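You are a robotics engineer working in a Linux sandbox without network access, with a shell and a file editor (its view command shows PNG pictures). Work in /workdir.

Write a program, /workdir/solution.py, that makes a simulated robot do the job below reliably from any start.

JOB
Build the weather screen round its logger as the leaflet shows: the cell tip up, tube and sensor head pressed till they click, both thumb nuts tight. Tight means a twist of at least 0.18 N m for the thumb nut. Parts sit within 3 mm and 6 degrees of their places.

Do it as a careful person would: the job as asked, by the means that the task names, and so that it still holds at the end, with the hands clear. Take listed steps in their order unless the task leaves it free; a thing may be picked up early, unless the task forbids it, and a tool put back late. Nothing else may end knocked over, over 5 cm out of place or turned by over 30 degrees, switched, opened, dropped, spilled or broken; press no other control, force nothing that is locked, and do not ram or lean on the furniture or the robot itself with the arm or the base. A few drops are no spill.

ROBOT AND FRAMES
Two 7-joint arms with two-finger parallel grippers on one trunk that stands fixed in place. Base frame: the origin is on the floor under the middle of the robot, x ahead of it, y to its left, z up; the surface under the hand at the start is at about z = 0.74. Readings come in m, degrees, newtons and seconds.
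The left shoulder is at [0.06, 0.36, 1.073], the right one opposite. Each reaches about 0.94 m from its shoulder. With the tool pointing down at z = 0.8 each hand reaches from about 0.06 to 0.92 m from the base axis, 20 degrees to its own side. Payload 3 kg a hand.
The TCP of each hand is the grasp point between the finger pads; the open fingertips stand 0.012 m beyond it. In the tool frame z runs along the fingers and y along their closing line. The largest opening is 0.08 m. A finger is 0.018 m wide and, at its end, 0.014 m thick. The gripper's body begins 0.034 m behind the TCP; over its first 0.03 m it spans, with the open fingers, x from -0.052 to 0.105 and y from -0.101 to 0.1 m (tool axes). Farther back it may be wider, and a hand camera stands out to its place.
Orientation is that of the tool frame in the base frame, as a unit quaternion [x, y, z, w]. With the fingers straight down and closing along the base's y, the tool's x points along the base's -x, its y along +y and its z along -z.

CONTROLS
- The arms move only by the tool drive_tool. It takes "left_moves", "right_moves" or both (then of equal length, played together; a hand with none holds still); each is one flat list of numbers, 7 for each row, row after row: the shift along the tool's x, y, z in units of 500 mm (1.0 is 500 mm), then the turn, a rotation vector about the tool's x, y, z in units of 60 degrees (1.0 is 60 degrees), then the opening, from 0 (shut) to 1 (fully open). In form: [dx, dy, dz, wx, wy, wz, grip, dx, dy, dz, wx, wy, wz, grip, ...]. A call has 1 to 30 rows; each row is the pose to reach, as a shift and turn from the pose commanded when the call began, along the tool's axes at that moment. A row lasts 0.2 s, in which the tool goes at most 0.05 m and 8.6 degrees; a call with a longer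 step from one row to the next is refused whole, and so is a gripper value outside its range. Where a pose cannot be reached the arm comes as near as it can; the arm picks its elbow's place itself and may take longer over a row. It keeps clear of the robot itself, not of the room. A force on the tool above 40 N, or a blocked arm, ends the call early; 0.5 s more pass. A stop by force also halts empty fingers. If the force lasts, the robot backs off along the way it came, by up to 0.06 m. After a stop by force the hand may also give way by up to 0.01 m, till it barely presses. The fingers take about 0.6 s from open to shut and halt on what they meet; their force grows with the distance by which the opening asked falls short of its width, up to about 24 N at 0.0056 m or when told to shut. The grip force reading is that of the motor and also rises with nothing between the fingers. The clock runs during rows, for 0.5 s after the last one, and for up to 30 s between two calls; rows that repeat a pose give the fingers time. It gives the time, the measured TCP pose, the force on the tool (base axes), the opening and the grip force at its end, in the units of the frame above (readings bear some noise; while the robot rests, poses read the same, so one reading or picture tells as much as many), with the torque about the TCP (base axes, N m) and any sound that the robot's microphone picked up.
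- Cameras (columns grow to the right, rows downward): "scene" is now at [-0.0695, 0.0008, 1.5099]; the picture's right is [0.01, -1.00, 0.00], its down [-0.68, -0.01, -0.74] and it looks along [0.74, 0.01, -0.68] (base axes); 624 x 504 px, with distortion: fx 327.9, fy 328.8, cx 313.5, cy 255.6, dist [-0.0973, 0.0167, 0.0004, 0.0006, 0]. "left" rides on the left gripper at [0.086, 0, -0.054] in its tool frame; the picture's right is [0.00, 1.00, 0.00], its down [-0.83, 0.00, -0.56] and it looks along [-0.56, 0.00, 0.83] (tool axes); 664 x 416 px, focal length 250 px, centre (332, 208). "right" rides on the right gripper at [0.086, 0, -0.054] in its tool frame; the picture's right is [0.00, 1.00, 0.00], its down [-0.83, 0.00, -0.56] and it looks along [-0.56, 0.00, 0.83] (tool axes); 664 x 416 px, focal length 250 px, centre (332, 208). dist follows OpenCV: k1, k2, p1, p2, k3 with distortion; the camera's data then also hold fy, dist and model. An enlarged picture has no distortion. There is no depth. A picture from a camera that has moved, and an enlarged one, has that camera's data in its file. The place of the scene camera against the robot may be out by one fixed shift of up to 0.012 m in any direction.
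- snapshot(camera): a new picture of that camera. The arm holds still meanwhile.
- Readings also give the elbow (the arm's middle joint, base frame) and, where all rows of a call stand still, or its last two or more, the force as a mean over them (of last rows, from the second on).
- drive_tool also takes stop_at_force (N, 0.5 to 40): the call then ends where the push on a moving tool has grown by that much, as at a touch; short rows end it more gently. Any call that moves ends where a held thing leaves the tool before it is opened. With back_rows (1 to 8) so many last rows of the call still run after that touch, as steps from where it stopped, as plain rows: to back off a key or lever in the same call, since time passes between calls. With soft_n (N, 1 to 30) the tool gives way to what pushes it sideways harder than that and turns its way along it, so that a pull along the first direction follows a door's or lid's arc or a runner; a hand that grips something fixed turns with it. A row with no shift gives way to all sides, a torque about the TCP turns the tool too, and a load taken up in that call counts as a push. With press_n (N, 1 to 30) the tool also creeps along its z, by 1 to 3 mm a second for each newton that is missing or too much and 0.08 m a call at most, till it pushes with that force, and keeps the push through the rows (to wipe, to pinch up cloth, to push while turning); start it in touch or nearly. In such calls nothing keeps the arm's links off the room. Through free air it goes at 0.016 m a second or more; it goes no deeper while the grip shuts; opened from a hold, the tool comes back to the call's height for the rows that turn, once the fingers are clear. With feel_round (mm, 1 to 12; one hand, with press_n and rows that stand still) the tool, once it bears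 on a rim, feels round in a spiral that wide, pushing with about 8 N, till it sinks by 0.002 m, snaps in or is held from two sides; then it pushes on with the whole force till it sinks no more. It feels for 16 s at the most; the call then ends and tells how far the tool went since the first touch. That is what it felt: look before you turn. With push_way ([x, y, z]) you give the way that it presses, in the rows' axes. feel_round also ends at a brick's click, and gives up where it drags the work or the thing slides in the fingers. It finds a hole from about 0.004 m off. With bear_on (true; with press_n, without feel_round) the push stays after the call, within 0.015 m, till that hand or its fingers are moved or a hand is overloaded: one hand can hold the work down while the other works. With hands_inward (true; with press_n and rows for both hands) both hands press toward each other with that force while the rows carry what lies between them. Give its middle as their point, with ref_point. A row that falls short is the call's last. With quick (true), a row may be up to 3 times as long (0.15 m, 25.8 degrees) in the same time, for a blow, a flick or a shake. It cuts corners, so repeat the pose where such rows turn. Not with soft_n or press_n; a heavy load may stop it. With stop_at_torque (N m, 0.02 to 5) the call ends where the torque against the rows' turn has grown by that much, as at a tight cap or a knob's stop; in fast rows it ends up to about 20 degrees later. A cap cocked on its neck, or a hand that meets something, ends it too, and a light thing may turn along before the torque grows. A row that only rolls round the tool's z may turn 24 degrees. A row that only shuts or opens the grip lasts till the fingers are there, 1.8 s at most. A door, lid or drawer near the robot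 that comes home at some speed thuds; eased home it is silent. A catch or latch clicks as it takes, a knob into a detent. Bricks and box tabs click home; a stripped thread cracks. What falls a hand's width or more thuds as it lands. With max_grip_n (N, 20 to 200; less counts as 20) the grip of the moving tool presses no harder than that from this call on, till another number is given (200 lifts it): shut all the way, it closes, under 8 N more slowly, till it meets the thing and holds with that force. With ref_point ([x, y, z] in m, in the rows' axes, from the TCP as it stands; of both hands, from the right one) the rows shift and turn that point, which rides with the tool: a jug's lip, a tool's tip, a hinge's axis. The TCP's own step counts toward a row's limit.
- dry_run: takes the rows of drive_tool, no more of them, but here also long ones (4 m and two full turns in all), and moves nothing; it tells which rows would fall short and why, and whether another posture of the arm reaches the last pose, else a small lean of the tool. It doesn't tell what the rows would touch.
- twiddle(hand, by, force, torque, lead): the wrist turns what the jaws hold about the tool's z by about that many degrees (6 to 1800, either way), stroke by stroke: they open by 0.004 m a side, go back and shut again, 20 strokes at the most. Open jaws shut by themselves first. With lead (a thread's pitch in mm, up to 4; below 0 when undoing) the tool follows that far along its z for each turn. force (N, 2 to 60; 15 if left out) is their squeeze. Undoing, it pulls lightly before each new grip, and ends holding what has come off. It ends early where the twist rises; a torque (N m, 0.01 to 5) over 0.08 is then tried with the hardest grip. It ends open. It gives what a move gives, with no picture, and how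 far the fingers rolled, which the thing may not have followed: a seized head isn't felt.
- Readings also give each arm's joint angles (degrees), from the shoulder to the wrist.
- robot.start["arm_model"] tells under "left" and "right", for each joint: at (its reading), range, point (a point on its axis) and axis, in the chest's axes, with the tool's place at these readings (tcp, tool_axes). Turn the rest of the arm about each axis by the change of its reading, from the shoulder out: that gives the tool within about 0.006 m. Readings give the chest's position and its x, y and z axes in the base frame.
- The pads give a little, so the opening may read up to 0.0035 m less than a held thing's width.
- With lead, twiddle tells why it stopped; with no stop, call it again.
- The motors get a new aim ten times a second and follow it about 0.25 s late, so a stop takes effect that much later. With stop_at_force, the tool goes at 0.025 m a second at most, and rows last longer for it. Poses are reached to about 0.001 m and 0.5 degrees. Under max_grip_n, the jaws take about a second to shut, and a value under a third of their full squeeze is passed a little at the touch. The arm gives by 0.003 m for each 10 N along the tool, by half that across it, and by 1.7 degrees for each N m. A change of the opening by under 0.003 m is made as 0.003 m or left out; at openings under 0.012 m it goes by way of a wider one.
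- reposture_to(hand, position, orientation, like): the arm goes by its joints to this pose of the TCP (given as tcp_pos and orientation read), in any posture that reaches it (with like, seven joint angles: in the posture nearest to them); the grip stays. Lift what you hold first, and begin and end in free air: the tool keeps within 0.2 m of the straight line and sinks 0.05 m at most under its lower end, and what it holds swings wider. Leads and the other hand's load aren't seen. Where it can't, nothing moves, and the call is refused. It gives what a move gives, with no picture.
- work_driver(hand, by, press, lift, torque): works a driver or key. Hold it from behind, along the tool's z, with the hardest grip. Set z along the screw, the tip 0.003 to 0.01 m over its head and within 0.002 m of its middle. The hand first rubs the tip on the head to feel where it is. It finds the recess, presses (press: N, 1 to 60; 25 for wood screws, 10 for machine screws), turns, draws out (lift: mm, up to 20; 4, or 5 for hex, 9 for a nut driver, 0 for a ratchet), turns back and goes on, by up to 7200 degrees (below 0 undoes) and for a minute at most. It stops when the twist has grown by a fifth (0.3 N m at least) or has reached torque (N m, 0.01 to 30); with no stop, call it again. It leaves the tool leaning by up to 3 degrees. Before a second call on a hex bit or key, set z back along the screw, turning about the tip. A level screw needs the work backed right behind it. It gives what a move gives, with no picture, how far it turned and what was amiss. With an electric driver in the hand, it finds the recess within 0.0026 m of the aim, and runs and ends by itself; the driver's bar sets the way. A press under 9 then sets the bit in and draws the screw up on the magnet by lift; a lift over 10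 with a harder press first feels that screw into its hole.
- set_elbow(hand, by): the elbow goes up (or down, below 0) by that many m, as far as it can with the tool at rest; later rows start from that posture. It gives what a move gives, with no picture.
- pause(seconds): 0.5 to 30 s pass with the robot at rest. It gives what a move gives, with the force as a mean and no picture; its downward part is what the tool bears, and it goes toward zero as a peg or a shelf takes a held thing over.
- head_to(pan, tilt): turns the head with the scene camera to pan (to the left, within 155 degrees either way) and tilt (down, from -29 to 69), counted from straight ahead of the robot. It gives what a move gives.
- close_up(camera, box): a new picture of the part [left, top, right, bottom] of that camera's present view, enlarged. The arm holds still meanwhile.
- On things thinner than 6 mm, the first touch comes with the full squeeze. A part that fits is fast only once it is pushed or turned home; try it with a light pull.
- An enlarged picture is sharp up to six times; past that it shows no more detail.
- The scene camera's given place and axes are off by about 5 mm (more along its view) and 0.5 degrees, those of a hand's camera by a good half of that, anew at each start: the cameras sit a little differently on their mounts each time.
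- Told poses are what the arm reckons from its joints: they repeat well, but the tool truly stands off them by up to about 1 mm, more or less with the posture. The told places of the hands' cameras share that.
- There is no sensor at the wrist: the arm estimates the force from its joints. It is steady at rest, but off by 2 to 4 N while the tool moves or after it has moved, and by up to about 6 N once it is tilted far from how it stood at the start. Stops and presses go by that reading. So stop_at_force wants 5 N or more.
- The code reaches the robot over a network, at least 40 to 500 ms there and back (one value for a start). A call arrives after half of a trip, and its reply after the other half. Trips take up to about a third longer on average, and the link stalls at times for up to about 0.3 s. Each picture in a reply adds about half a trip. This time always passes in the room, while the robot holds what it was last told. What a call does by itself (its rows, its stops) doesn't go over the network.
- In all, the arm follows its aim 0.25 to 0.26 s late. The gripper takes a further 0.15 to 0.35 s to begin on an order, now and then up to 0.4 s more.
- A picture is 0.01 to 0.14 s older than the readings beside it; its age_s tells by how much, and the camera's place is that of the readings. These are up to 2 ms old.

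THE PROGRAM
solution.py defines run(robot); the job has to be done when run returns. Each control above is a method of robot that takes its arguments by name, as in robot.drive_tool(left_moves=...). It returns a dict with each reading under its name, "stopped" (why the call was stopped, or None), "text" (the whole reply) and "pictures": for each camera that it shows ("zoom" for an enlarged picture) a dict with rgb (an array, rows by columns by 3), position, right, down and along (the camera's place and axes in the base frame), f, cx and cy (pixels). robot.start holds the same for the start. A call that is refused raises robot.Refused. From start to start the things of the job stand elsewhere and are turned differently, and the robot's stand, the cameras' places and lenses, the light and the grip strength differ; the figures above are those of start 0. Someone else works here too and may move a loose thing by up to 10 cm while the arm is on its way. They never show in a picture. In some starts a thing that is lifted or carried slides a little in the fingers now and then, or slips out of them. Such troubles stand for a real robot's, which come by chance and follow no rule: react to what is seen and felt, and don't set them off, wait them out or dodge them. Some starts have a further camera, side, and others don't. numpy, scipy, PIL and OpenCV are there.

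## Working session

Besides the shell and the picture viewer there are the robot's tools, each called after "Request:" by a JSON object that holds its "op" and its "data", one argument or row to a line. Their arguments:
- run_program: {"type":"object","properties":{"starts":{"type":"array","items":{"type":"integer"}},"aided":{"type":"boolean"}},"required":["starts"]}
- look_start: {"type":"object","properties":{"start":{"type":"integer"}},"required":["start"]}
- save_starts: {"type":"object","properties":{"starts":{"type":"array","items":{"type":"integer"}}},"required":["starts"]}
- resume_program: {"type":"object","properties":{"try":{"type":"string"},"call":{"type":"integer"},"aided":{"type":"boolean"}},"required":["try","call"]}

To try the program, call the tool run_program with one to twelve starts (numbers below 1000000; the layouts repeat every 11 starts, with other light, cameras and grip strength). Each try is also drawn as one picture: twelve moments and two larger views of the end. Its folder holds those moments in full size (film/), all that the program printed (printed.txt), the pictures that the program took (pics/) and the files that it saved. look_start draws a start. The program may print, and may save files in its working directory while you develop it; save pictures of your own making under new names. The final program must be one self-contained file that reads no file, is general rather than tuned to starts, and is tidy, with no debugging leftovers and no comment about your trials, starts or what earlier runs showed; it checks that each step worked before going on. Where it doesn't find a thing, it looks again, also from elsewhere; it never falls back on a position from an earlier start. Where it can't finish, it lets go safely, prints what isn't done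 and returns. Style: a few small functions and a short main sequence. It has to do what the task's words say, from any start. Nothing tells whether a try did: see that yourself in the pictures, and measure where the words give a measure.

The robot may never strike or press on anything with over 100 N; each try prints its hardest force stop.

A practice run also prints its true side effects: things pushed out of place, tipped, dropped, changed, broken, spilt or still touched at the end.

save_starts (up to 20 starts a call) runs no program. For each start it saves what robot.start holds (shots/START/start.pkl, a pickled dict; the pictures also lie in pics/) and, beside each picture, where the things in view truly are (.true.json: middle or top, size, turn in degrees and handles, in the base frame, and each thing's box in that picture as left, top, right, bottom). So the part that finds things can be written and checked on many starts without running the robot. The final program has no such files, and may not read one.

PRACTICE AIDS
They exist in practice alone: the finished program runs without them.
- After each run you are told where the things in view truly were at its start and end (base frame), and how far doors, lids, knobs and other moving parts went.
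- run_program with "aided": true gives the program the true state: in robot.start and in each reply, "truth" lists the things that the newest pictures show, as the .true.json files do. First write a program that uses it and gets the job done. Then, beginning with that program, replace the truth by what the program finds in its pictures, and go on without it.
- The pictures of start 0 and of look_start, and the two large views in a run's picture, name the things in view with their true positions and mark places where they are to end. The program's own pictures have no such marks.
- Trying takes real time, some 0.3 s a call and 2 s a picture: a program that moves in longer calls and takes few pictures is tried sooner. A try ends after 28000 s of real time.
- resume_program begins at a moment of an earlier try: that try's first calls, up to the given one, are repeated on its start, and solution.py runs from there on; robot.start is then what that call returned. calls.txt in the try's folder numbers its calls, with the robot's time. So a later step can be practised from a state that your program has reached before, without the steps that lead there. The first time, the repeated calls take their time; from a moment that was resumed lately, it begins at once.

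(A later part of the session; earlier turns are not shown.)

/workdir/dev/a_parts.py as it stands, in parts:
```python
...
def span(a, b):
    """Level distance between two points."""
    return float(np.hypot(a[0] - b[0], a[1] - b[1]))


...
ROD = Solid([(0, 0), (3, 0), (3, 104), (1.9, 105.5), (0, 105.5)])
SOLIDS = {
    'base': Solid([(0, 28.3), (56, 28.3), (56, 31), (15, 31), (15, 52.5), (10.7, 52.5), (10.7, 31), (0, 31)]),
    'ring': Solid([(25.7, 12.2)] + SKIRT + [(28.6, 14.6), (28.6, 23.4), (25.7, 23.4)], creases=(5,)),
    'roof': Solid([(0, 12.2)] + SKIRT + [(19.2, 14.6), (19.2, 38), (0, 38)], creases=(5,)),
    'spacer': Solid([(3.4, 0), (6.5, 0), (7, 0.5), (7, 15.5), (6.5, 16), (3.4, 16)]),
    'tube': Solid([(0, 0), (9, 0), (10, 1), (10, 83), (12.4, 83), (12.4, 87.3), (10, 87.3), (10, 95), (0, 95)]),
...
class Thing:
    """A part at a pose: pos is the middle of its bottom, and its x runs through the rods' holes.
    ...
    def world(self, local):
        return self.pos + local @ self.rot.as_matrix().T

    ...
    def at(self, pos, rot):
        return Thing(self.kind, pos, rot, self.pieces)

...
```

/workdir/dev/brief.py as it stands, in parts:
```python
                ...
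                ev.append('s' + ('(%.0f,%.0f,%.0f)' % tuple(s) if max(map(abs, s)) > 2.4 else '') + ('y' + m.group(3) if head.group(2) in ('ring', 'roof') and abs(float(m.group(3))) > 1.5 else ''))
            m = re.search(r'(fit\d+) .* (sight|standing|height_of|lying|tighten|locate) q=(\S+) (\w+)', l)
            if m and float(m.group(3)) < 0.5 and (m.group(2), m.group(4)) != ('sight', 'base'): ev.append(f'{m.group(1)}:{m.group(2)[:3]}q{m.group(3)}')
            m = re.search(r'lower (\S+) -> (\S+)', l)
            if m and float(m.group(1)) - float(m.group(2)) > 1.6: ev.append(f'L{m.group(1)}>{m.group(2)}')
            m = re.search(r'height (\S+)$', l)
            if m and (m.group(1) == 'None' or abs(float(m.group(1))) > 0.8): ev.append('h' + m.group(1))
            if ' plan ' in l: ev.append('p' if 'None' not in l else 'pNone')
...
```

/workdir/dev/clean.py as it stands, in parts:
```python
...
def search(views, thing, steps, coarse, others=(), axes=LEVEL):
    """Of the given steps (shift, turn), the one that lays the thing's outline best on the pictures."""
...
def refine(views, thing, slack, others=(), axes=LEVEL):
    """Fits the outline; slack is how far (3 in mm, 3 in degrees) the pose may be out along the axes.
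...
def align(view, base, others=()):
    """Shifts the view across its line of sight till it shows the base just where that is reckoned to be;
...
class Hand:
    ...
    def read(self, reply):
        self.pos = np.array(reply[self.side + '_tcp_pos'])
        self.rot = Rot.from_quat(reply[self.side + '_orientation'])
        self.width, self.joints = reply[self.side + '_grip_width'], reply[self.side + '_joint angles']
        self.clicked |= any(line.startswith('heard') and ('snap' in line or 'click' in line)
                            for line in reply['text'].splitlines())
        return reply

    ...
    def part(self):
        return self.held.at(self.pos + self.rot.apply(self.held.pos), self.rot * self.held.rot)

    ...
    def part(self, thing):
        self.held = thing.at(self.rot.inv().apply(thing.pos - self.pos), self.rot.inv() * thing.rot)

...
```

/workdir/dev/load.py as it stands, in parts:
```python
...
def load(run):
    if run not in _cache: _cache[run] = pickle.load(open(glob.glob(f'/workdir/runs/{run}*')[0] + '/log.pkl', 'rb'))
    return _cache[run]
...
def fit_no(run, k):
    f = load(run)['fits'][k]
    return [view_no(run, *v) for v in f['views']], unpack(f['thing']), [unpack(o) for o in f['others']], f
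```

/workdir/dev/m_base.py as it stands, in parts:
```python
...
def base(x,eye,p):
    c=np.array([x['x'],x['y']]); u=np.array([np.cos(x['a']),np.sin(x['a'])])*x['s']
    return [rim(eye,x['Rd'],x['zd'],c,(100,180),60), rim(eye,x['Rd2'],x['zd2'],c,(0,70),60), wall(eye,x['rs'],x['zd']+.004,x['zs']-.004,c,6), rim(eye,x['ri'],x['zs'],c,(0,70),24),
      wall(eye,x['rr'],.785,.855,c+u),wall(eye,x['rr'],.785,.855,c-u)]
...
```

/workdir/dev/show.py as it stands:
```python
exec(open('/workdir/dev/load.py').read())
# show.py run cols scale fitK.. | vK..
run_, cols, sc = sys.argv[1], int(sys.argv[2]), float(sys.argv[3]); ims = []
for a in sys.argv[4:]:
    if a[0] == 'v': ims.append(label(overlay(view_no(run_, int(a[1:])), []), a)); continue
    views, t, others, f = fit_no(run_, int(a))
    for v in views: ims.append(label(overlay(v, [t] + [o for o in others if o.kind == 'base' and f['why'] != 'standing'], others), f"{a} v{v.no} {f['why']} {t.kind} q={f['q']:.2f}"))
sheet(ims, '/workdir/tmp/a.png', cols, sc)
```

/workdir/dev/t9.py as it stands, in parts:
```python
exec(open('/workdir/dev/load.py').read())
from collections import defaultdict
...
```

```bash
cd /workdir && sed -i "s/m.group(1) == 'None' or/m.group(1) == 'inf' or/" dev/brief.py && python dev/brief.py 020_start44 020_start45 020_start46 020_start47 020_start48 020_start50 | cut -c1-2500
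```

```text
== 020_start44
2 ring #83: p fit20:staq0.10 survey p s L9.1>4.3 fit29:sigq0.42 sy-3.4 fit33:sigq0.35 s | 3 spacer #119: p s L9.2>4.0 s | 4 spacer #146: p s L9.3>4.6 s L9.3>3.2 s L8.5>4.3 s(-3,-1,1) s L8.9>5.3 
     SETBACK the spacer did not go on call 186 L20.0>6.3 survey survey survey survey fit72:heiq0.09 fit74:heiq0.13 hinf | 4 spacer #211: p s fit83:sigq0.44 s | 5 ring #232: p sy-1.8 L8.8>5.2 s L9.2>5.3 s L9.2>5.6 s | 7 spacer #294: p s s fit124:sigq0.36 s(-8,-1,4) fit128:sigq0.35 s(-4,-0,-2) L35.1>32.5 fit130:heiq0.08 fit132:heiq0.06 hinf 
     SETBACK the spacer is not home call 324 survey survey survey survey fit137:heiq0.11 fit139:heiq0.08 hinf | 7 spacer #342: pNone p s s | 8 ring #363: p fit152:sigq0.38 fit155:sigq0.31 s(-0,-1,-2)y-2.4 sy-1.6 | 9 spacer #386: pNone p 
     SETBACK the spacer slipped out of the fingers call 395 survey survey survey survey fit167:heiq0.14 fit169:heiq0.20 hinf | 9 spacer #415: pNone p s | 10 spacer #433: pNone p s | 11 ring #452: p s L9.0>4.9 fit192:sigq0.47 s L8.7>3.6 fit196:sigq0.48 s L8.6>3.8 s L8.7>4.5 
     SETBACK the ring did not go on call 492 
     SETBACK the ring slipped out of the fingers call 496 survey survey survey survey fit205:heiq0.13 fit207:heiq0.16 hinf | 11 ring #515: p fit212:sigq0.47 sy-2.6 L8.5>4.4 fit216:sigq0.47 s L8.6>3.3 fit220:sigq0.48 s L8.9>3.8 fit224:sigq0.45 s L9.3>4.4 
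     SETBACK the ring did not go on call 551 L20.0>11.4 survey survey survey survey fit229:heiq0.10 fit231:heiq0.14 hinf | 11 ring #576: p sy-1.6 | 12 tube #594: p s s L16.8>13.3 snap | 13 cell #619: p s s s fit266:sigq0.41 s L9.3>4.5 s fit274:sigq0.46 s s | 14 head #661: p s snap | 15 spacer #679: pNone p s(-0,-4,-2) s s(3,-4,-4) slow s slow 
     SETBACK the right hand did not get where it was sent (None) call 711 
     SETBACK the right hand did not get where it was sent (None) call 715 
     SETBACK the right hand did not get where it was sent (None) call 719 
     SETBACK the right hand did not get where it was sent (None) call 723 
     SETBACK the right hand did not get where it was sent (None) call 727 
     SETBACK the spacer slipped out of the fingers call 728 
     SETBACK the left hand did not get where it was sent (None) call 732
== 020_start45
12 tube #286: p s(1,0,3) s L17.1>12.5 s(-2,-0,-1) L16.8>12.6 snap | 14 head #338: p fit123:sigq0.45 fit126:sigq0.43 s(-1,-2,8) s(8,1,-2) fit134:sigq0.45 s(-4,-0,4) s(-3,-0,0) L8.9>1.1 s(9,1,0) s(4,0,3) s 
     SETBACK the right hand did not get where it was sent (None) call 375 slow L20.0>0.0 survey survey survey survey fit155:heiq0.31 fit157:heiq0.31 hinf | 14 head #403: p s snap | 15 spacer #423: p s L9.4>4.8 s s L27.4>8.1 s slow s 
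     SETBACK the right hand did not get where it was sent (None) call 460 L20.0>10.2 survey survey survey survey fit190:heiq0.19 fit192:heiq0.18 hinf | 15 spacer #485: p s L8.6>2.8 s L8.8>4.6 s L26.9>24.7 | 16 spacer #515: p s s L8.9>5.9 
     SETBACK the base is not where it was call 537 L20.0>14.4 survey survey survey survey fit224:heiq0.13 fit226:heiq0.32 hinf | 19 nut #620: p s L9.0>6.0 s L8.9>5.4 s L9.1>6.4 
     SETBACK the base is not where it was call 653 L20.0>11.7 fit268:locq0.43 survey survey survey survey fit272:heiq0.12 fit274:heiq0.06 hinf | 20 nut #696: 480 480 480 480 280T fit287:locq0.49 | 21 nut #721: 480 480 480 480 242T fit297:locq0.44
== 020_start46
12 tube #280: p s(-0,-1,3) s L16.2>12.0 snap | 13 cell #305: p s L9.1>5.8 s L8.8>4.7 s s L8.5>4.7 s L9.1>5.9 
     SETBACK the cell did not go on call 346 L20.0>10.4 survey survey survey survey fit128:heiq0.15 fit130:heiq0.15 hinf | 13 cell #371: p s L9.3>5.1 s L8.3>4.9 s L9.2>5.8 s L8.7>5.0 
     SETBACK the cell did not go on call 408 L20.0>10.6 fit148:locq0.49 survey survey survey survey fit152:heiq0.15 fit154:heiq0.15 hinf | 13 cell #433: p s L9.6>6.3 s L9.1>5.2 s L8.9>5.5 s | 14 head #473: p s snap | 15 spacer #491: p s s L9.9>6.4 s L26.3>6.2 s L9.0>5.8 s L9.7>6.6 
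     SETBACK the spacer did not go on call 529 L20.0>11.6 fit202:locq0.47 survey survey survey survey fit206:heiq0.17 fit208:heiq0.30 hinf | 15 spacer #554: pNone p s s L27.6>6.6 s L26.7>5.2 s L27.7>7.6 s L26.6>5.5 
     SETBACK the spacer did not go on call 593 L20.0>11.3 fit230:locq0.45 survey survey survey survey fit234:heiq0.25 fit236:heiq0.23 hinf | 15 spacer #618: pNone p s s s L26.6>6.3 s L27.4>5.9 s L27.5>5.9 s L27.3>6.5 
     SETBACK the spacer did not go on call 659 L20.0>11.2 fit262:locq0.47 survey survey survey survey fit266:heiq0.21 fit268:heiq0.32 hinf | 15 spacer #685: pNone p s | 16 spacer #703: pNone p s s L27.2>25.3 | 18 nut #744: p s L8.6>5.6 s | 20 nut #787: 480 480 480 480 255T | 21 nut #811: 480 480 480 480 242T
== 020_start47
12 tube #284: p s(3,-0,1) s s L16.2>12.0 snap | 14 head #332: p s snap | 16 spacer #373: p s s L27.0>24.8 | 20 nut #450: 480 480 480 480 255T fit177:locq0.44 | 21 nut #474: 480 480 480 480 242T fit187:locq0.47
== 020_start48
12 tube #278: p s(5,0,2) s snap h-0.9 | 14 head #324: p s snap | 16 spacer #365: p s s L9.4>7.7 s L9.3>7.3 s L8.8>6.9 s | 20 nut #466: 480 480 480 480 265T | 21 nut #492: 480 480 480 480 242T
== 020_start50
2 ring #82: p sy-3.1 s | 5 ring #145: p sy-1.8 | 8 ring #206: p 
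     SETBACK the ring slipped out of the fingers call 215 fit69:locq0.36 survey survey survey survey fit73:heiq0.07 fit75:heiq0.12 hinf | 9 spacer #253: p s L9.4>6.2 s L9.5>5.8 s L9.3>5.5 s L9.0>5.8 
     SETBACK the spacer did not go on call 292 L20.0>13.2 fit100:locq0.41 survey survey survey survey fit104:heiq0.09 fit106:heiq0.17 hinf | 9 spacer #317: p s L9.5>6.3 s | 11 ring #361: p sy-1.8 | 12 tube #381: p p s(2,-1,-4) s L16.5>13.6 snap h-1.2 | 13 cell #408: p s L9.6>6.7 s s | 14 head #436: p s snap | 15 spacer #456: p s s L9.5>5.7 s L9.3>5.7 s L8.5>5.0 s L9.0>6.1 
     SETBACK the spacer did not go on call 493 L20.0>9.7 fit187:locq0.40 survey survey survey survey fit191:heiq0.09 fit193:heiq0.24 hinf | 15 spacer #518: p s(1,3,0) 
     SETBACK the base is not where it was call 534 L20.0>10.9 fit202:locq0.34 survey survey survey survey fit206:heiq0.30 fit208:heiq0.17 hinf | 15 spacer #559: p s s L9.0>5.6 s L9.2>5.8 s L9.2>5.3 s L9.0>4.4 
     SETBACK the spacer did not go on call 597 L20.0>11.3 fit230:locq0.34 survey survey survey survey fit234:heiq0.19 fit236:heiq0.25 hinf | 15 spacer #622: p s s L8.9>3.7 s L9.3>6.0 s L8.7>4.1 s L8.7>5.8 
     SETBACK the spacer did not go on call 659 L20.0>12.8
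```

```bash
cd /workdir && grep -n "calibrated" runs/020_start50/log.txt; awk '/STEP 9 /{c++} c==1' runs/020_start50/log.txt | head -42 | cut -c1-220
```

```text
9:  24.6 calibrated right [-0.6  1.6 -4.7  4.5 -2.2  2.7] base [788.  -18.9 740.7] tilt [0. 0.] yaw -79.0 [ 2.6  0.  -6.5]
12:  58.8 calibrated left [ 1.2  1.1 -3.4 -5.5  2.8  3.7] base [787.7 -19.6 739.9] tilt [0. 0.] yaw -78.9 [ 3.3  0.  -5.4]
 398.0 STEP 9 Step(kind='spacer', x=-43, home=85.9, mouth=136.5) call 253 q3 [8, -35]
 398.0  plan spacer [ 664.1 -276.1  747.9] tilt [0. 0.] yaw 0.0 ('right', '(-0,15)', '(-0,15)')
 406.4   fit83 v[62] standing q=0.70 spacer [ 663.5 -276.5  749.8] tilt [0. 0.] yaw 0.0
 410.1   lower 16.2 -> 16.1
 418.7   fit84 v[63] sight q=0.84 spacer [780.9  23.5 888.5] tilt [-2.9 -0.3] yaw 0.4
 418.7   fit85 v[63] align q=0.62 base [788.7 -19.2 740.8] tilt [0. 0.] yaw -79.6
 418.7   fit86 v[64] align q=0.59 base [788.3 -19.2 740.3] tilt [0. 0.] yaw -79.6
 418.7   fit87 v[63, 64] sight q=0.75 spacer [780.6  24.  887.6] tilt [-2.9 -0.3] yaw 0.4
 418.7   sight: shift [-0.3  0.9 -0.7] in base [-43.5   0.  147.7] dyaw 80.0 w 12.3
 423.3   lower 9.4 -> 6.2
 427.3   fit88 v[65] sight q=0.89 spacer [780.9  22.8 889.3] tilt [0.7 0.3] yaw 0.4
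 427.3   fit89 v[65] align q=0.59 base [788.8 -19.  740.7] tilt [0. 0.] yaw -79.6
 427.3   fit90 v[66] align q=0.57 base [788.3 -19.1 740.3] tilt [0. 0.] yaw -79.6
 427.3   fit91 v[65, 66] sight q=0.66 spacer [780.8  23.1 888.3] tilt [0.7 0.3] yaw 0.4
 427.3   sight: shift [ 0.  -0.   0.3] in base [-42.5   0.  148.5] dyaw 80.1 w 12.3
 431.9   lower 9.5 -> 5.8
 435.9   fit92 v[67] sight q=0.81 spacer [780.6  24.1 889. ] tilt [-0.  -0.2] yaw 0.4
 435.9   fit93 v[67] align q=0.60 base [788.6 -19.1 740.5] tilt [0. 0.] yaw -79.6
 435.9   fit94 v[68] align q=0.61 base [788.3 -19.2 740.3] tilt [0. 0.] yaw -79.6
 435.9   fit95 v[67, 68] sight q=0.65 spacer [780.8  24.4 888.1] tilt [-0.  -0.2] yaw 0.4
 435.9   sight: shift [-0.1 -0.1  0.2] in base [-43.9   0.2 148.3] dyaw 80.0 w 12.3
 440.5   lower 9.3 -> 5.5
 444.6   fit96 v[69] sight q=0.82 spacer [780.6  23.4 889. ] tilt [ 0. -0.] yaw 0.4
 444.6   fit97 v[69] align q=0.58 base [788.7 -19.  740.5] tilt [0. 0.] yaw -79.6
 444.6   fit98 v[70] align q=0.56 base [788.3 -19.2 740.3] tilt [0. 0.] yaw -79.6
 444.6   fit99 v[69, 70] sight q=0.64 spacer [780.7  23.7 888.1] tilt [ 0. -0.] yaw 0.4
 444.6   sight: shift [ 0.  -0.1 -0.3] in base [-43.1   0.1 148.2] dyaw 80.0 w 12.3
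 449.2   lower 9.0 -> 5.8
 451.8 SETBACK the spacer did not go on call 292
 460.7    #296 right [ 664.4 -276.4  768.2] w 12.3 F [0.2, -1.6, 1.4] ["stopped in row 11 (right hand): the force on the tool changed by as much as was asked; the commanded pose now lies on the row's line, as far along a
 460.7   lower 20.0 -> 13.2
 471.5   fit100 v[71, 72] locate q=0.41 base [788.8 -19.2 739.9] tilt [0. 0.] yaw -80.3
 471.5   fit101 v[71] align q=0.65 base [788.7 -18.4 740.7] tilt [0. 0.] yaw -80.3
 471.5   fit102 v[72] align q=0.66 base [788.8 -19.4 740.1] tilt [0. 0.] yaw -80.3
 475.3 survey right (0.66, 0.3) head(871,-435,749) nut(880,-363,747) roof(809,-202,740) nut(930,-338,748) tube(960,-395,749) ring(826,366,739) spacer(663,-276,748) spacer(666,-326,748) spacer(615,-328,748) spacer(613,-27
 480.6 survey right (0.87, 0.3) ring(826,366,739) spacer(663,-276,748) spacer(666,-326,748) spacer(615,-328,748) spacer(613,-278,748) head(871,-435,749) cell(831,-388,748) nut(880,-363,747) roof(809,-202,740) nut(930,-33
 488.6 survey left (0.66, 0.3) ring(826,366,739) spacer(663,-276,748) spacer(666,-326,748) spacer(615,-328,748) spacer(613,-278,748) head(871,-435,749) cell(831,-388,748) nut(880,-363,747) roof(809,-202,740) nut(930,-338
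 493.5 survey left (0.87, 0.3) spacer(663,-276,748) spacer(666,-326,748) spacer(615,-328,748) spacer(613,-278,748) head(871,-435,749) cell(831,-388,748) nut(880,-363,747) roof(809,-202,740) nut(930,-338,748) tube(959,-39
 498.6   fit103 v[77] align q=0.53 base [788.6 -18.5 740.6] tilt [0. 0.] yaw -80.3
 498.6   fit104 v[77] height_of q=0.09 spacer [782.5  22.4 827.4] tilt [-0.8  0.6] yaw -80.3
 498.6   fit105 v[78] align q=0.56 base [788.5 -19.8 740. ] tilt [0. 0.] yaw -80.3
 498.6   fit106 v[78] height_of q=0.17 spacer [781.6  23.1 826.6] tilt [0.  0.3] yaw -80.3
```

```bash
cd /workdir && for s in 44 45 46 47 48 49 50 51 52 53 54 55; do echo $s $(grep "calibrated" runs/020_start$s/log.txt | sed 's/tilt.*yaw/yaw/; s/^ *[0-9.]* calibrated//' | cut -c1-95); done
```

```text
44 right [-2.3 0.2 5. -2.7 0.9 -3.7] base [764.3 -22.4 740.9] yaw -74.2 [-3.6 0. -1.3] left [-0.7 1.8 -6.1 3.8 7.4 2.3] base [762.8 -24.4 740.9] yaw -74.5 [-4.5 0. -0.1]
45 right [ 2.6 3.4 3.8 -2.4 -4.1 -2.8] base [779. -6.5 740.8] yaw -94.0 [-5. 0. -2.6] left [ 2.5 2.5 -3.5 -3.4 -3.6 -1. ] base [778.5 -7. 740.3] yaw -94.0 [-3.7 0. -2.6]
46 right [ 0.4 -1.4 -4.7 3.5 -1.5 3. ] base [745.2 -23.4 740.5] yaw -98.1 [-2.6 0. -1. ] left [ 1.6 1.5 -2.5 4.8 -1.1 -0.4] base [745.3 -23.7 740.5] yaw -98.3 [-0.9 0. -2.6]
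47 right [-3.1 0.8 -9. -1. 2.6 -0.6] base [769.3 -17.6 740. ] yaw -96.3 [-4.2 0. 1. ] left [ 1. 1.1 1.3 -3.4 3.9 -0.1] base [769.6 -18.1 740.3] yaw -96.5 [ 3.5 0. -3.3]
48 right [ 1.9 1.6 0.9 -0.8 -2.9 3.5] base [743.6 -12.4 740.2] yaw -79.1 [-3.1 0. -5.2] left [ 4.4 1.3 -5.4 -1.2 -2.3 1.9] base [744. -11.7 740.9] yaw -79.1 [-7.5 0. -0.5]
49 right [-0.8 -5.1 0.7 -3.4 -2.5 -1.2] base [745. -9.3 739.8] yaw -89.5 [ 4.6 0. -5.4] left [-0. -0.6 -2.4 -6.9 1.3 2.8] base [745.5 -8.3 740.5] yaw -89.5 [ 4.6 0. -4. ]
50 right [-0.6 1.6 -4.7 4.5 -2.2 2.7] base [788. -18.9 740.7] yaw -79.0 [ 2.6 0. -6.5] left [ 1.2 1.1 -3.4 -5.5 2.8 3.7] base [787.7 -19.6 739.9] yaw -78.9 [ 3.3 0. -5.4]
51 right [-0.2 1.5 -5.4 -1.6 -0.7 -1.2] base [745.4 -8.8 740.4] yaw -83.3 [-1.5 0. 2.7] left [-1.2 2.1 -2.8 4.9 -1.4 3.7] base [745.9 -9.9 740.6] yaw -83.5 [-1.7 0. 3.2]
52 right [ 1.7 2.2 -0.9 -2.8 2.2 -1.3] base [742.7 -28.8 740.6] yaw -89.3 [-1.7 0. 0.9] left [ 1.2 -0.8 6.1 -4.1 -1.6 -2.5] base [742.4 -28.7 739.6] yaw -89.1 [-4.1 0. 1.7]
53 right [ 1.2 0.9 1.5 0.4 1.3 -2.5] base [754.3 -24.9 740.3] yaw -101.6 [ 0.9 0. -1.8] left [ 1.8 -2.6 -3. -2. 5.5 -5.6] base [754.3 -25.8 740.6] yaw -101.9 [ 1.1 0. -6.4]
54 right [ 0.7 -2.8 -0.2 0.1 3.5 -0.4] base [742.2 -18.1 740.2] yaw -91.7 [ 0.4 0. -3.7] left [-3.5 -3.4 -2.2 -4.2 0. -1.5] base [741.7 -19.9 740.2] yaw -91.8 [ 0.3 0. -3.7]
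55 right [ 3.3 -3.2 1.2 -5. -3.6 -0.8] base [763.4 -22.7 739.7] yaw -74.6 [-1.1 0. 2.5] left [ -0.7 -1.8 -9.9 -12.5 0.6 8.6] base [763.5 -23.4 739.6] yaw -74.7 [-1. 0. 2.2]
```

```bash
cd /workdir && sed -i "s/(sight|standing|height_of|lying|tighten|locate)/(sight|standing|lying|tighten)/" dev/brief.py && python dev/brief.py 020_start49 020_start51 020_start52 020_start53 020_start54 020_start55 | sed 's/survey survey survey survey/SURV/g; s/\( survey\)\{3,\}/ SURVS/g' | cut -c1-1500
```

```text
== 020_start49
2 ring #82: p s(-0,-0,-4) fit28:sigq0.41 s 
     SETBACK the ring slipped out of the fingers call 102 SURV hinf | 5 ring #177: p 
     SETBACK the ring slipped out of the fingers call 187 SURV hinf | 5 ring #205: p 
     SETBACK the ring slipped out of the fingers call 213 SURV hinf | 11 ring #349: SURV SURV SURV survey survey 
     SETBACK no ring was found within reach call 391 SURV hinf | 11 ring #409: SURV SURV SURV survey survey 
     SETBACK no ring was found within reach call 451 SURV hinf | 11 ring #469: SURV SURV SURV survey survey 
     SETBACK no ring was found within reach call 512 SURV hinf | 11 ring #530: SURV SURV SURV survey survey 
     SETBACK no ring was found within reach call 573
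== 020_start51
2 ring #89: p fit34:sigq0.46 s | 5 ring #148: p fit55:sigq0.38 s | 11 ring #272: p fit105:sigq0.49 s | 12 tube #293: p s L17.0>15.3 snap h-1.0 | 14 head #334: p s snap | 15 spacer #354: p s s s L27.1>24.7 | 16 spacer #378: p s(1,-3,-1) s | 17 roof #400: p fit159:sigq0.49 s | 20 nut #456: 480 480 480 480 265T | 21 nut #482: slow 480 480 480 480 242T
== 020_start52
0 spacer #40: p s h-0.9 | 8 ring #200: p sy-1.6 | 11 ring #263: p sy-1.8 | 12 tube #283: p s L16.4>12.5 snap h-0.9 | 14 head #323: p s s L13.1>11.4 snap | 15 spacer #346: p s s L27.6>8.0 s L26.8>9.2 s s L27.4>6.7 s L27.0>5.7 
     SETBACK the spacer did not go on call 386 L20.0>11.6 SURV hinf | 15 spacer #411: p s(1,2,-1) s s L27.6>4.7 s L26.6>4.7 s L27.4>5.0 s L28.0>5.3 
     SETBACK the spacer did not go on call 451 L20.0>10.3 SURV hinf | 15 spacer #476: p s s L27.5>25.0 | 17 roof #516: p s L10.6>8.7 | 20 nut #571: 480 480 480 480 280T | 21 nut #596: 480 480 480 480 242T
== 020_start53
5 ring #140: p 
     SETBACK the ring slipped out of the fingers call 150 SURV hinf | 12 tube #306: p s(3,0,1) L17.6>16.0 snap | 14 head #347: p s snap | 15 spacer #367: p 
     SETBACK the spacer slipped out of the fingers call 376 SURV hinf | 15 spacer #394: p s s L27.0>25.3 | 16 spacer #415: SURV SURV SURVS p fit140:staq0.44 SURV SURV SURV p fit141:staq0.44 survey p fit142:staq0.47 fit143:sigq0.45 fit146:sigq0.42 s fit147:sigq0.32 
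     SETBACK the spacer does not sit right in the fingers call 508 L20.0>9.4 SURV hinf | 16 spacer #534: SURV SURV SURVS p fit155:staq0.38 SURV survey survey pNone SURV survey survey p fit156:staq0.45 fit157:sigq0.41 fit160:sigq0.28 s(2,8,-4) fit161:sigq0.49 fit164:sigq0.24 s(1,6,-3) fit165:sigq0.42 fit168:sigq0.24 s L27.9>14.8 fit169:sigq0.48 fit172:sigq0.26 s fit176:sigq0.27 s fit180:sigq0.31 s L27.4>11.7 fit184:sigq0.29 s L27.6>12.2 fit188:sigq0.25 s L26.9>12.4 
     SETBACK the spacer did not go on call 653 SURV hinf | 16 spacer #678: SURV SURV SURVS p fit196:staq0.34 survey p fit197:staq0.37 survey p fit198:staq0.37 survey p fit199:staq0.32 survey p fit200:staq0.32 survey p fit201:staq0.32 survey 
     SETBACK the spacer did not stay where it was seen call 746 SURV hinf | 16 spacer #765: SURV SURV SURVS p fit209:staq0.34 survey p fit210:staq0.31 survey p fit211:staq0.34 survey p fit212:staq0.35 survey p fit213:staq0.34 survey p fit214:staq0.37 survey 
     SETBACK the spacer did not stay where it was seen call 833
== 020_start54
0 spacer #40: p s s s | 1 spacer #69: p s L8.8>3.6 s | 2 ring #95: p 
     SETBACK the ring slipped out of the fingers call 104 SURV hinf | 11 ring #298: p sy1.6 | 12 tube #318: p s s snap | 14 head #361: p s snap | 15 spacer #381: p s s L27.2>24.7 | 20 nut #481: 480 480 480 480 265T | 21 nut #505: 480 480 480 480 242T
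== 020_start55
2 ring #81: p 
     SETBACK the ring slipped out of the fingers call 90 SURV hinf | 2 ring #110: p fit34:sigq0.42 s L37.2>5.4 fit38:sigq0.39 s(-3,2,-0) fit42:sigq0.42 s L35.4>11.5 fit46:sigq0.43 s | 3 spacer #145: p s L8.8>5.8 s L9.4>5.2 s L8.9>6.3 s L9.4>5.4 
     SETBACK the spacer did not go on call 184 L20.0>6.9 SURV hinf | 3 spacer #209: p s L9.0>5.8 s L34.4>32.4 | 4 spacer #234: p s L9.0>5.6 s L9.3>4.9 s L34.3>32.5 | 6 spacer #289: p s L9.3>6.1 s | 8 ring #335: p sy-3.4 s | 9 spacer #358: p s L8.9>3.7 s L9.1>5.5 s L9.2>4.9 s L9.4>4.7 
     SETBACK the spacer did not go on call 397 L20.0>5.5 SURV hinf | 9 spacer #423: p s L8.8>3.2 s L8.7>3.0 s L9.2>3.4 s L8.9>3.3 
     SETBACK the spacer did not go on call 459 L20.0>11.1 SURV hinf | 9 spacer #485: p s L8.9>2.9 s L9.3>3.6 s L9.7>3.8 s L9.6>3.6 
     SETBACK the spacer did not go on call 522 L20.0>10.7 SURV hinf | 9 spacer #548: p s L9.4>3.4 s L9.0>3.4 s L9.3>3.5 s L8.8>3.1 
     SETBACK the spacer did not go on call 584 L20.0>5.9
```

```bash
cd /workdir && python dev/show.py 020_start50 2 1 91 95 183 && echo
```

```text
(no output)
```

View /workdir/tmp/a.png

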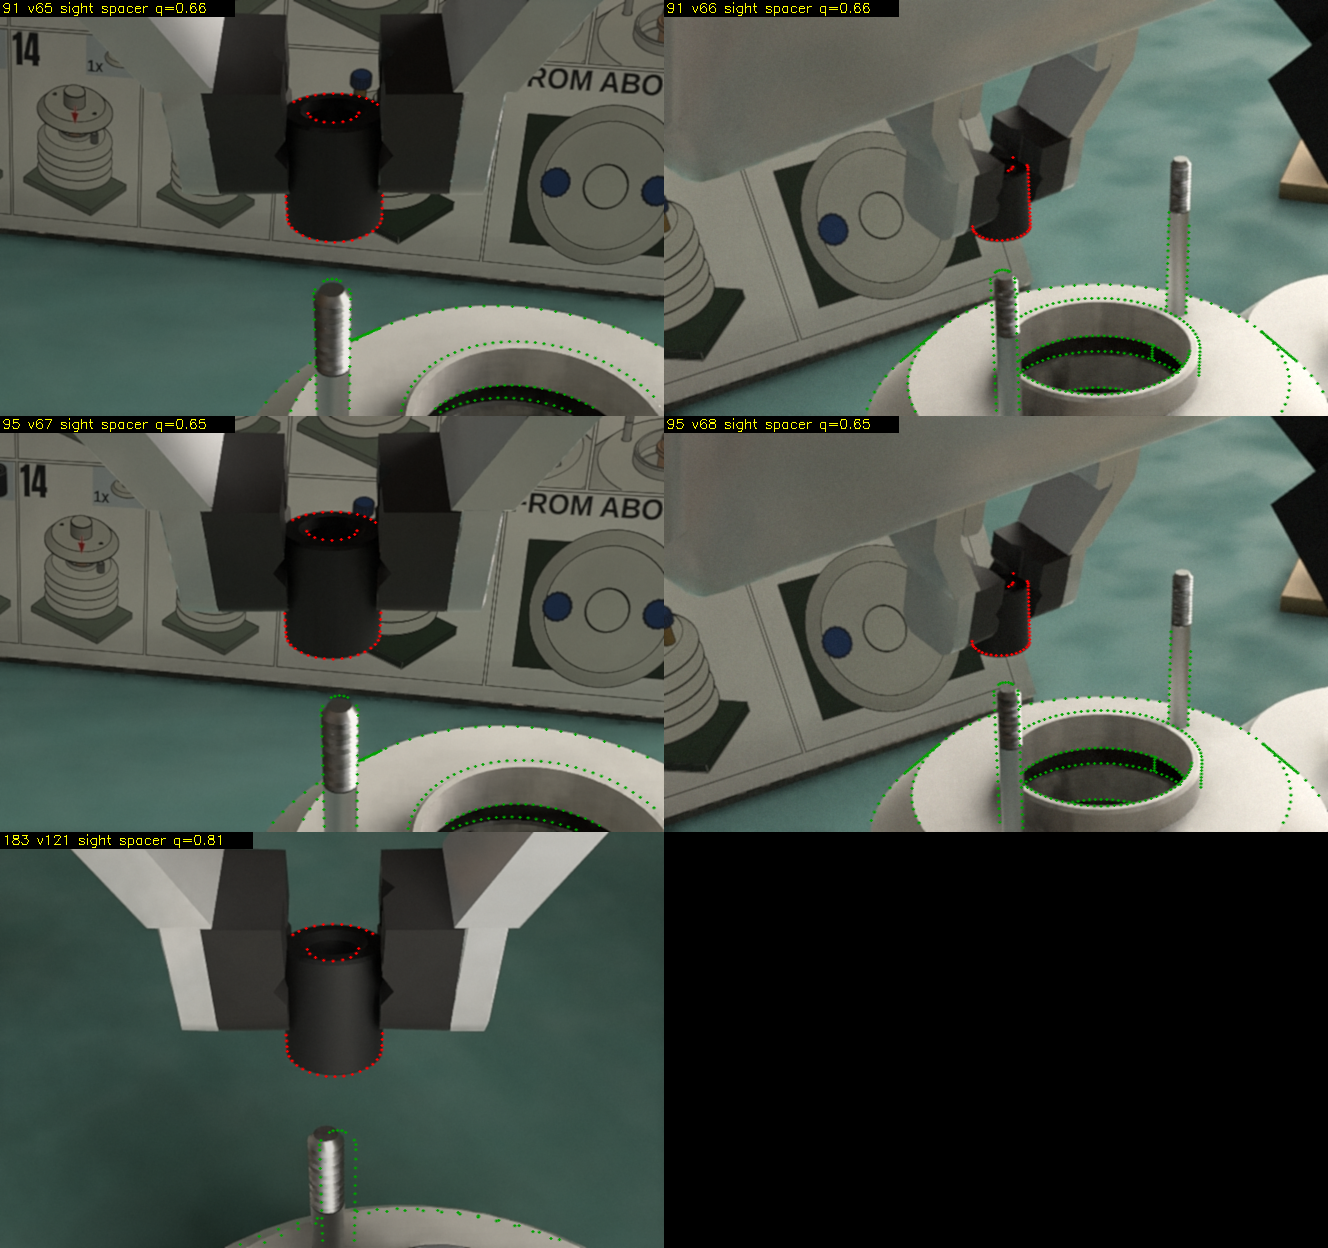

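```bash
cd /workdir && cat > dev/t12.py <<'EOF'
exec(open('/workdir/dev/load.py').read())
import re
def target(base, part):
    if part.kind in ('cell', 'head'): ps = [p for p in base.pieces if p[0] is SOLIDS['tube']]
    elif part.kind == 'tube': ps = base.pieces[:1]
    else: ps = [p for p in base.pieces if p[0] is ROD and (part.wide or span(base.world(p[1]), part.pos) < 0.03)]
    return Thing('base', base.pos, base.rot, ps)
out = []
for run_ in sys.argv[1:]:
    log = load(run_); fits = log['fits']; lines = open(glob.glob(f'/workdir/runs/{run_}*')[0] + '/log.txt').read().split('\n')
    for k, f in enumerate(fits):
        if f['why'] != 'sight' or len(f['views']) != 2: continue
        i = next(i for i, l in enumerate(lines) if f' fit{k} ' in l)
        nxt = [l for l in lines[i + 1:i + 12] if ' lower ' in l or ' fit' in l or 'SETBACK' in l]
        if not nxt or ' lower ' not in nxt[0]: continue
        a, b = map(float, re.search(r'lower (\S+) -> (\S+)', nxt[0]).groups())
        second = re.search(r'lower (\S+) -> (\S+)', nxt[1]) if len(nxt) > 1 else None
        views, old, (base,), _ = fit_no(run_, k)
        e0 = [v.eye.copy() for v in views]
        qa = [align(v, target(base, old), [base, old]) for v in views]
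        new, q = refine(views, old.at(old.pos + views[0].eye - e0[0], old.rot), [1, 1, 1, 0, 0, 0], [base])
        d = (new.pos - old.pos) * 1000
        out.append((run_, k, old.kind, d, a, b, second and tuple(map(float, second.groups())), qa, [(v.eye - e) @ v.axes * 1000 for v, e in zip(views, e0)]))
pickle.dump(out, open(f'/workdir/tmp/t12_{sys.argv[1]}.pkl', 'wb'))
EOF
(python dev/t12.py 020_start44 020_start45 020_start46 020_start47 020_start48 020_start49 & python dev/t12.py 020_start50 020_start51 020_start52 020_start53 020_start54 020_start55; wait) && python - <<'EOF'
import pickle, numpy as np, glob
np.set_printoptions(precision=1, suppress=True, linewidth=200)
out = sum((pickle.load(open(f,'rb')) for f in glob.glob('/workdir/tmp/t12_020*.pkl')), [])
for kind in ('spacer','ring','roof','tube','cell','head','nut'):
    rows = [o for o in out if o[2]==kind]
    e = np.array([np.hypot(*o[3][:2]) for o in rows]); ok = np.array([o[4]-o[5]<1.6 for o in rows]); ok2 = np.array([bool(o[6]) and o[6][0]-o[6][1]<4.5 for o in rows])
    print(kind, len(rows), 'minq', np.min([o[7] for o in rows],0)*100, ' '.join(f'[{lo}-{hi}) {ok[m].sum()}/{ok2[m].sum()}/{m.sum()}' for lo,hi in ((0,.3),(.3,.6),(.6,.9),(.9,1.2),(1.2,1.6),(1.6,9)) for m in [(e>=lo)&(e<hi)]))
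for o in out:
    if o[2] in('spacer',) and o[0][-2:] in ('46','52','55') and (o[4]-o[5]>1.6 or not o[6] or o[6][0]-o[6][1]>4.5): print(o[0][-2:], o[1], o[3], o[4], o[5], o[6], o[8][0][:2], o[8][1][:2])
EOF
```

```text
spacer 189 minq [10.8 60.4] [0-0.3) 102/88/111 [0.3-0.6) 16/9/19 [0.6-0.9) 1/1/8 [0.9-1.2) 2/2/8 [1.2-1.6) 8/7/16 [1.6-9) 3/3/27
ring 61 minq [ 0.  39.8] [0-0.3) 33/33/44 [0.3-0.6) 13/10/13 [0.6-0.9) 3/3/3 [0.9-1.2) 0/0/1 [1.2-1.6) 0/0/0 [1.6-9) 0/0/0
roof 7 minq [ 0.  78.3] [0-0.3) 5/5/5 [0.3-0.6) 1/1/1 [0.6-0.9) 1/1/1 [0.9-1.2) 0/0/0 [1.2-1.6) 0/0/0 [1.6-9) 0/0/0
tube 11 minq [0. 0.] [0-0.3) 5/4/5 [0.3-0.6) 5/5/5 [0.6-0.9) 1/1/1 [0.9-1.2) 0/0/0 [1.2-1.6) 0/0/0 [1.6-9) 0/0/0
cell 23 minq [51.5 35.6] [0-0.3) 6/6/6 [0.3-0.6) 3/2/3 [0.6-0.9) 0/0/1 [0.9-1.2) 2/2/12 [1.2-1.6) 0/0/1 [1.6-9) 0/0/0
head 11 minq [46.9 42.9] [0-0.3) 5/5/6 [0.3-0.6) 3/3/3 [0.6-0.9) 1/1/1 [0.9-1.2) 1/1/1 [1.2-1.6) 0/0/0 [1.6-9) 0/0/0
nut 18 minq [76.2 66.7] [0-0.3) 3/3/3 [0.3-0.6) 2/2/2 [0.6-0.9) 4/4/5 [0.9-1.2) 1/1/1 [1.2-1.6) 4/4/7 [1.6-9) 0/0/0
52 127 [-0.  -0.1 -0.1] 9.1 8.8 (27.6, 8.0) [ 0.  -0.1] [-0.1  0.5]
52 131 [-0.1 -0.1 -0.1] 9.2 9.7 (26.8, 9.2) [ 0.  -0.1] [-0.1  0.5]
52 139 [-0.  -0.1 -0.1] 9.5 9.4 (27.4, 6.7) [ 0.  -0.1] [-0.1  0.5]
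52 143 [-0.  -0.1 -0.2] 9.0 9.3 (27.0, 5.7) [ 0.  -0.2] [-0.1  0.5]
52 163 [-0.  -0.1 -0.2] 8.9 8.6 (27.6, 4.7) [-0.  -0.2] [-0.   0.5]
52 167 [-0.  -0.2 -0.2] 9.1 9.8 (26.6, 4.7) [-0.  -0.2] [0.  0.5]
52 171 [-0.  -0.1 -0.2] 8.5 8.4 (27.4, 5.0) [-0.  -0.2] [-0.   0.6]
52 175 [ 0.  -0.2 -0.2] 8.4 7.7 (28.0, 5.3) [-0.1 -0.2] [0.  0.5]
55 53 [ 1.3 -1.3 -0.8] 8.8 5.8 None [-1.3 -0.4] [0.  0.1]
55 57 [ 1.4 -1.4 -0.9] 9.4 5.2 None [-1.3 -0.5] [0.  0.1]
55 61 [ 1.9 -1.8 -0.6] 8.9 6.3 None [-1.2  0.1] [0.  0.1]
55 65 [ 1.4 -1.3 -0.7] 9.4 5.4 None [-1.2 -0.3] [0.  0.2]
55 77 [ 1.4 -1.4 -1. ] 9.0 5.8 None [-1.4 -0.5] [0.  0.2]
55 88 [ 1.  -1.2  0. ] 9.0 5.6 None [-1.2  0.3] [ 0.  -0.1]
55 92 [ 1.  -1.1 -0.5] 9.3 4.9 None [-1.2  0. ] [ 0. -0.]
55 110 [ 1.1 -1.2 -0.1] 9.3 6.1 None [-1.1  0.2] [-0.   0.6]
55 139 [ 2.  -1.2 -0.3] 8.9 3.7 None [-1.2  0.3] [0.6 0.6]
55 143 [ 1.6 -0.8 -0.2] 9.1 5.5 None [-0.7  0.3] [0.5 0.6]
55 147 [ 1.8 -0.9 -0.3] 9.2 4.9 None [-0.8  0.2] [0.5 0.6]
55 151 [ 1.7 -1.  -0.2] 9.4 4.7 None [-0.8  0.2] [0.5 0.6]
55 163 [ 3.1 -0.9 -0.2] 8.8 3.2 None [-0.7  0.9] [1.7 0.8]
55 167 [ 3.6 -1.3 -0.7] 8.7 3.0 None [-1.2  0.7] [1.6 0.9]
55 171 [ 3.9 -1.4 -0.9] 9.2 3.4 None [-1.2  0.4] [1.7 0.9]
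55 175 [ 3.6 -1.3 -0.7] 8.9 3.3 None [-1.2  0.7] [1.6 0.9]
55 187 [ 1.2 -1.3 -1.2] 8.9 2.9 None [-1.2 -0.8] [1.5 0.8]
55 191 [ 3.2 -1.1 -0.4] 9.3 3.6 None [-1.2  0.7] [1.5 0.9]
55 195 [ 3.4 -1.2 -0.6] 9.7 3.8 None [-1.2  0.7] [1.5 0.8]
55 199 [ 3.2 -1.  -0.4] 9.6 3.6 None [-0.9  0.8] [1.5 0.8]
55 211 [ 2.1 -1.3  0.1] 9.4 3.4 None [-1.2  0.6] [1.5 0.8]
55 215 [ 3.  -0.9 -0.4] 9.0 3.4 None [-0.7  0.7] [1.5 0.8]
55 219 [ 2.8 -0.6 -0.4] 9.3 3.5 None [-0.7  0.5] [1.5 0.8]
55 223 [ 3.4 -1.2 -0.5] 8.8 3.1 None [-1.2  0.8] [1.5 0.9]
46 189 [1.5 0.2 0.5] 9.9 6.4 None [-1.2  0.9] [0.9 0.5]
46 193 [1.4 0.2 0.5] 8.8 9.8 (26.3, 6.2) [-1.1  0.9] [0.8 0.6]
46 197 [ 2.3  0.9 -0.2] 9.0 5.8 None [-1.2  0.8] [0.9 0.6]
46 201 [1.4 0.1 0.6] 9.7 6.6 None [-1.2  0.8] [0.8 0.6]
46 217 [0.2 0.3 0.5] 9.0 8.7 (27.6, 6.6) [-0.   0.6] [0.1 0.2]
46 221 [0.2 0.4 0.5] 8.8 9.4 (26.7, 5.2) [-0.   0.6] [0.2 0.2]
46 225 [0.2 0.4 0.4] 8.9 8.5 (27.7, 7.6) [-0.   0.6] [0. 0.]
46 229 [0.1 0.3 0.3] 9.9 10.6 (26.6, 5.5) [0.  0.4] [-0.1 -0.1]
46 249 [0.2 0.4 0.4] 9.1 9.8 (26.6, 6.3) [-0.   0.6] [0.1 0.2]
46 253 [0.2 0.4 0.4] 8.9 8.8 (27.4, 5.9) [-0.   0.6] [0.1 0.3]
46 257 [0.2 0.4 0.4] 8.6 8.4 (27.5, 5.9) [-0.   0.6] [0.2 0.3]
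46 261 [0.2 0.3 0.4] 8.3 8.3 (27.3, 6.5) [-0.1  0.6] [0.2 0.3]
```

```bash
cd /workdir && awk '/STEP 15 /{c++} c==2' runs/020_start52/log.txt | head -36 | grep -v align | cut -c1-400; grep -n "STEP 15" -A1 runs/020_start{44,45,46,47,48,51,52,54}/log.txt | grep plan | cut -c1-200
```

```text
 617.4 STEP 15 Step(kind='spacer', x=-43, home=104.2, mouth=136.5) call 411 q3 [-18, -18]
 617.4  plan spacer [ 676.1 -370.6  747.7] tilt [0. 0.] yaw 0.0 ('right', '(-0,10)', '(72,10)')
 622.5   fit151 v[100] standing q=0.89 spacer [ 674.7 -369.5  749.6] tilt [0. 0.] yaw 0.0
 625.8   lower 15.5 -> 15.0
 634.6   fit152 v[101] sight q=0.88 spacer [741.1  15.3 892.8] tilt [-3.3 -9.1] yaw 72.1
 634.6   fit155 v[101, 102] sight q=0.52 spacer [741.9  16.8 891.6] tilt [-3.3 -9.1] yaw 72.1
 634.6   sight: shift [ 0.6  2.5 -1.1] in base [-45.5   0.1 152.1] dyaw -18.6 w 12.3
 636.9   fit156 v[103] sight q=0.88 spacer [740.5  12.4 893.8] tilt [ 0.  -0.5] yaw 72.0
 636.9   fit159 v[103, 104] sight q=0.88 spacer [740.9  11.9 893.6] tilt [ 0.  -0.5] yaw 72.0
 636.9   sight: shift [-0.5 -1.6  1.4] in base [-40.7  -1.  154. ] dyaw -18.7 w 12.3
 638.9   fit160 v[105] sight q=0.88 spacer [741.4  14.8 892.3] tilt [-0.2 -0.2] yaw 72.1
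 638.9   fit163 v[105, 106] sight q=0.88 spacer [741.8  14.5 892. ] tilt [-0.2 -0.2] yaw 72.1
 638.9   sight: shift [0.1 0.1 0.1] in base [-43.2  -0.1 152.5] dyaw -18.7 w 12.3
 643.0   lower 8.9 -> 8.6
 645.0    #432 right [742.9  16.2 884.3] w 12.3 F [0.6, 0.1, 0.2] ["stopped in row 7 (right hand): the force on the tool changed by as much as was asked; the commanded pose now lies on the row's line, as far along as t"]
 645.0   lower 27.6 -> 4.7
 646.3   fit164 v[107] sight q=0.88 spacer [741.8  14.7 890.5] tilt [0.2 0.4] yaw 72.1
 646.3   fit167 v[107, 108] sight q=0.88 spacer [742.1  14.4 890.4] tilt [0.2 0.4] yaw 72.1
 646.3   sight: shift [ 0.   0.2 -0.2] in base [-43.1   0.2 150.8] dyaw -18.7 w 12.3
 650.6   lower 9.1 -> 9.8
 652.5    #438 right [743.   16.  883.5] w 12.3 F [0.2, -2.5, 1.7] ["stopped in row 6 (right hand): the force on the tool changed by as much as was asked; the commanded pose now lies on the row's line, as far along as t"]
 652.5   lower 26.6 -> 4.7
 653.8   fit168 v[109] sight q=0.88 spacer [741.6  15.2 891.6] tilt [ 0.  -0.6] yaw 72.1
 653.8   fit171 v[109, 110] sight q=0.88 spacer [742.2  15.  891.4] tilt [ 0.  -0.6] yaw 72.1
 653.8   sight: shift [ 0.  -0.4  0.3] in base [-43.7   0.3 151.9] dyaw -18.7 w 12.3
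 657.9   lower 8.5 -> 8.4
runs/020_start44/log.txt-524- 974.3  plan spacer [ 938.3 -141.6  740.7] tilt [0. 0.] yaw 0.0 None
runs/020_start45/log.txt-311- 634.3  plan spacer [ 669.6 -337.   748.9] tilt [0. 0.] yaw 0.0 ('right', '(-0,15)', '(64,15)')
runs/020_start45/log.txt-360- 723.7  plan spacer [ 668.9 -336.1  748.8] tilt [0. 0.] yaw 0.0 ('right', '(-0,15)', '(64,15)')
runs/020_start46/log.txt-346- 677.8  plan spacer [ 657.2 -388.5  749.2] tilt [0. 0.] yaw 0.0 ('right', '(-0,10)', '(64,10)')
runs/020_start46/log.txt-396- 763.5  plan spacer [1027.8  -33.2  740.6] tilt [0. 0.] yaw 0.0 None
runs/020_start46/log.txt-453- 852.2  plan spacer [1027.8  -33.2  740.6] tilt [0. 0.] yaw 0.0 None
runs/020_start46/log.txt-515- 943.0  plan spacer [1027.8  -33.2  740.6] tilt [0. 0.] yaw 0.0 None
runs/020_start47/log.txt-250- 498.7  plan spacer [ 657.2 -368.9  748.2] tilt [0. 0.] yaw 0.0 ('right', '(-0,15)', '(64,15)')
runs/020_start48/log.txt-240- 487.1  plan spacer [ 693.8 -383.9  748.5] tilt [0. 0.] yaw 0.0 ('right', '(-0,15)', '(-64,15)')
runs/020_start51/log.txt-252- 511.7  plan spacer [ 684.  -353.4  749.1] tilt [0. 0.] yaw 0.0 ('right', '(-0,10)', '(80,10)')
runs/020_start52/log.txt-240- 520.0  plan spacer [ 675.9 -370.4  748.7] tilt [0. 0.] yaw 0.0 ('right', '(-0,15)', '(72,15)')
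runs/020_start52/log.txt-301- 617.4  plan spacer [ 676.1 -370.6  747.7] tilt [0. 0.] yaw 0.0 ('right', '(-0,10)', '(72,10)')
runs/020_start52/log.txt-362- 713.3  plan spacer [ 675.5 -369.2  747.7] tilt [0. 0.] yaw 0.0 ('right', '(-0,15)', '(72,15)')
runs/020_start54/log.txt-269- 567.4  plan spacer [ 680.3 -390.7  748.3] tilt [0. 0.] yaw 0.0 ('right', '(-0,10)', '(72,10)')
```

```bash
cd /workdir && python dev/show.py 020_start52 2 1 163 167 && echo
```

```text
(no output)
```

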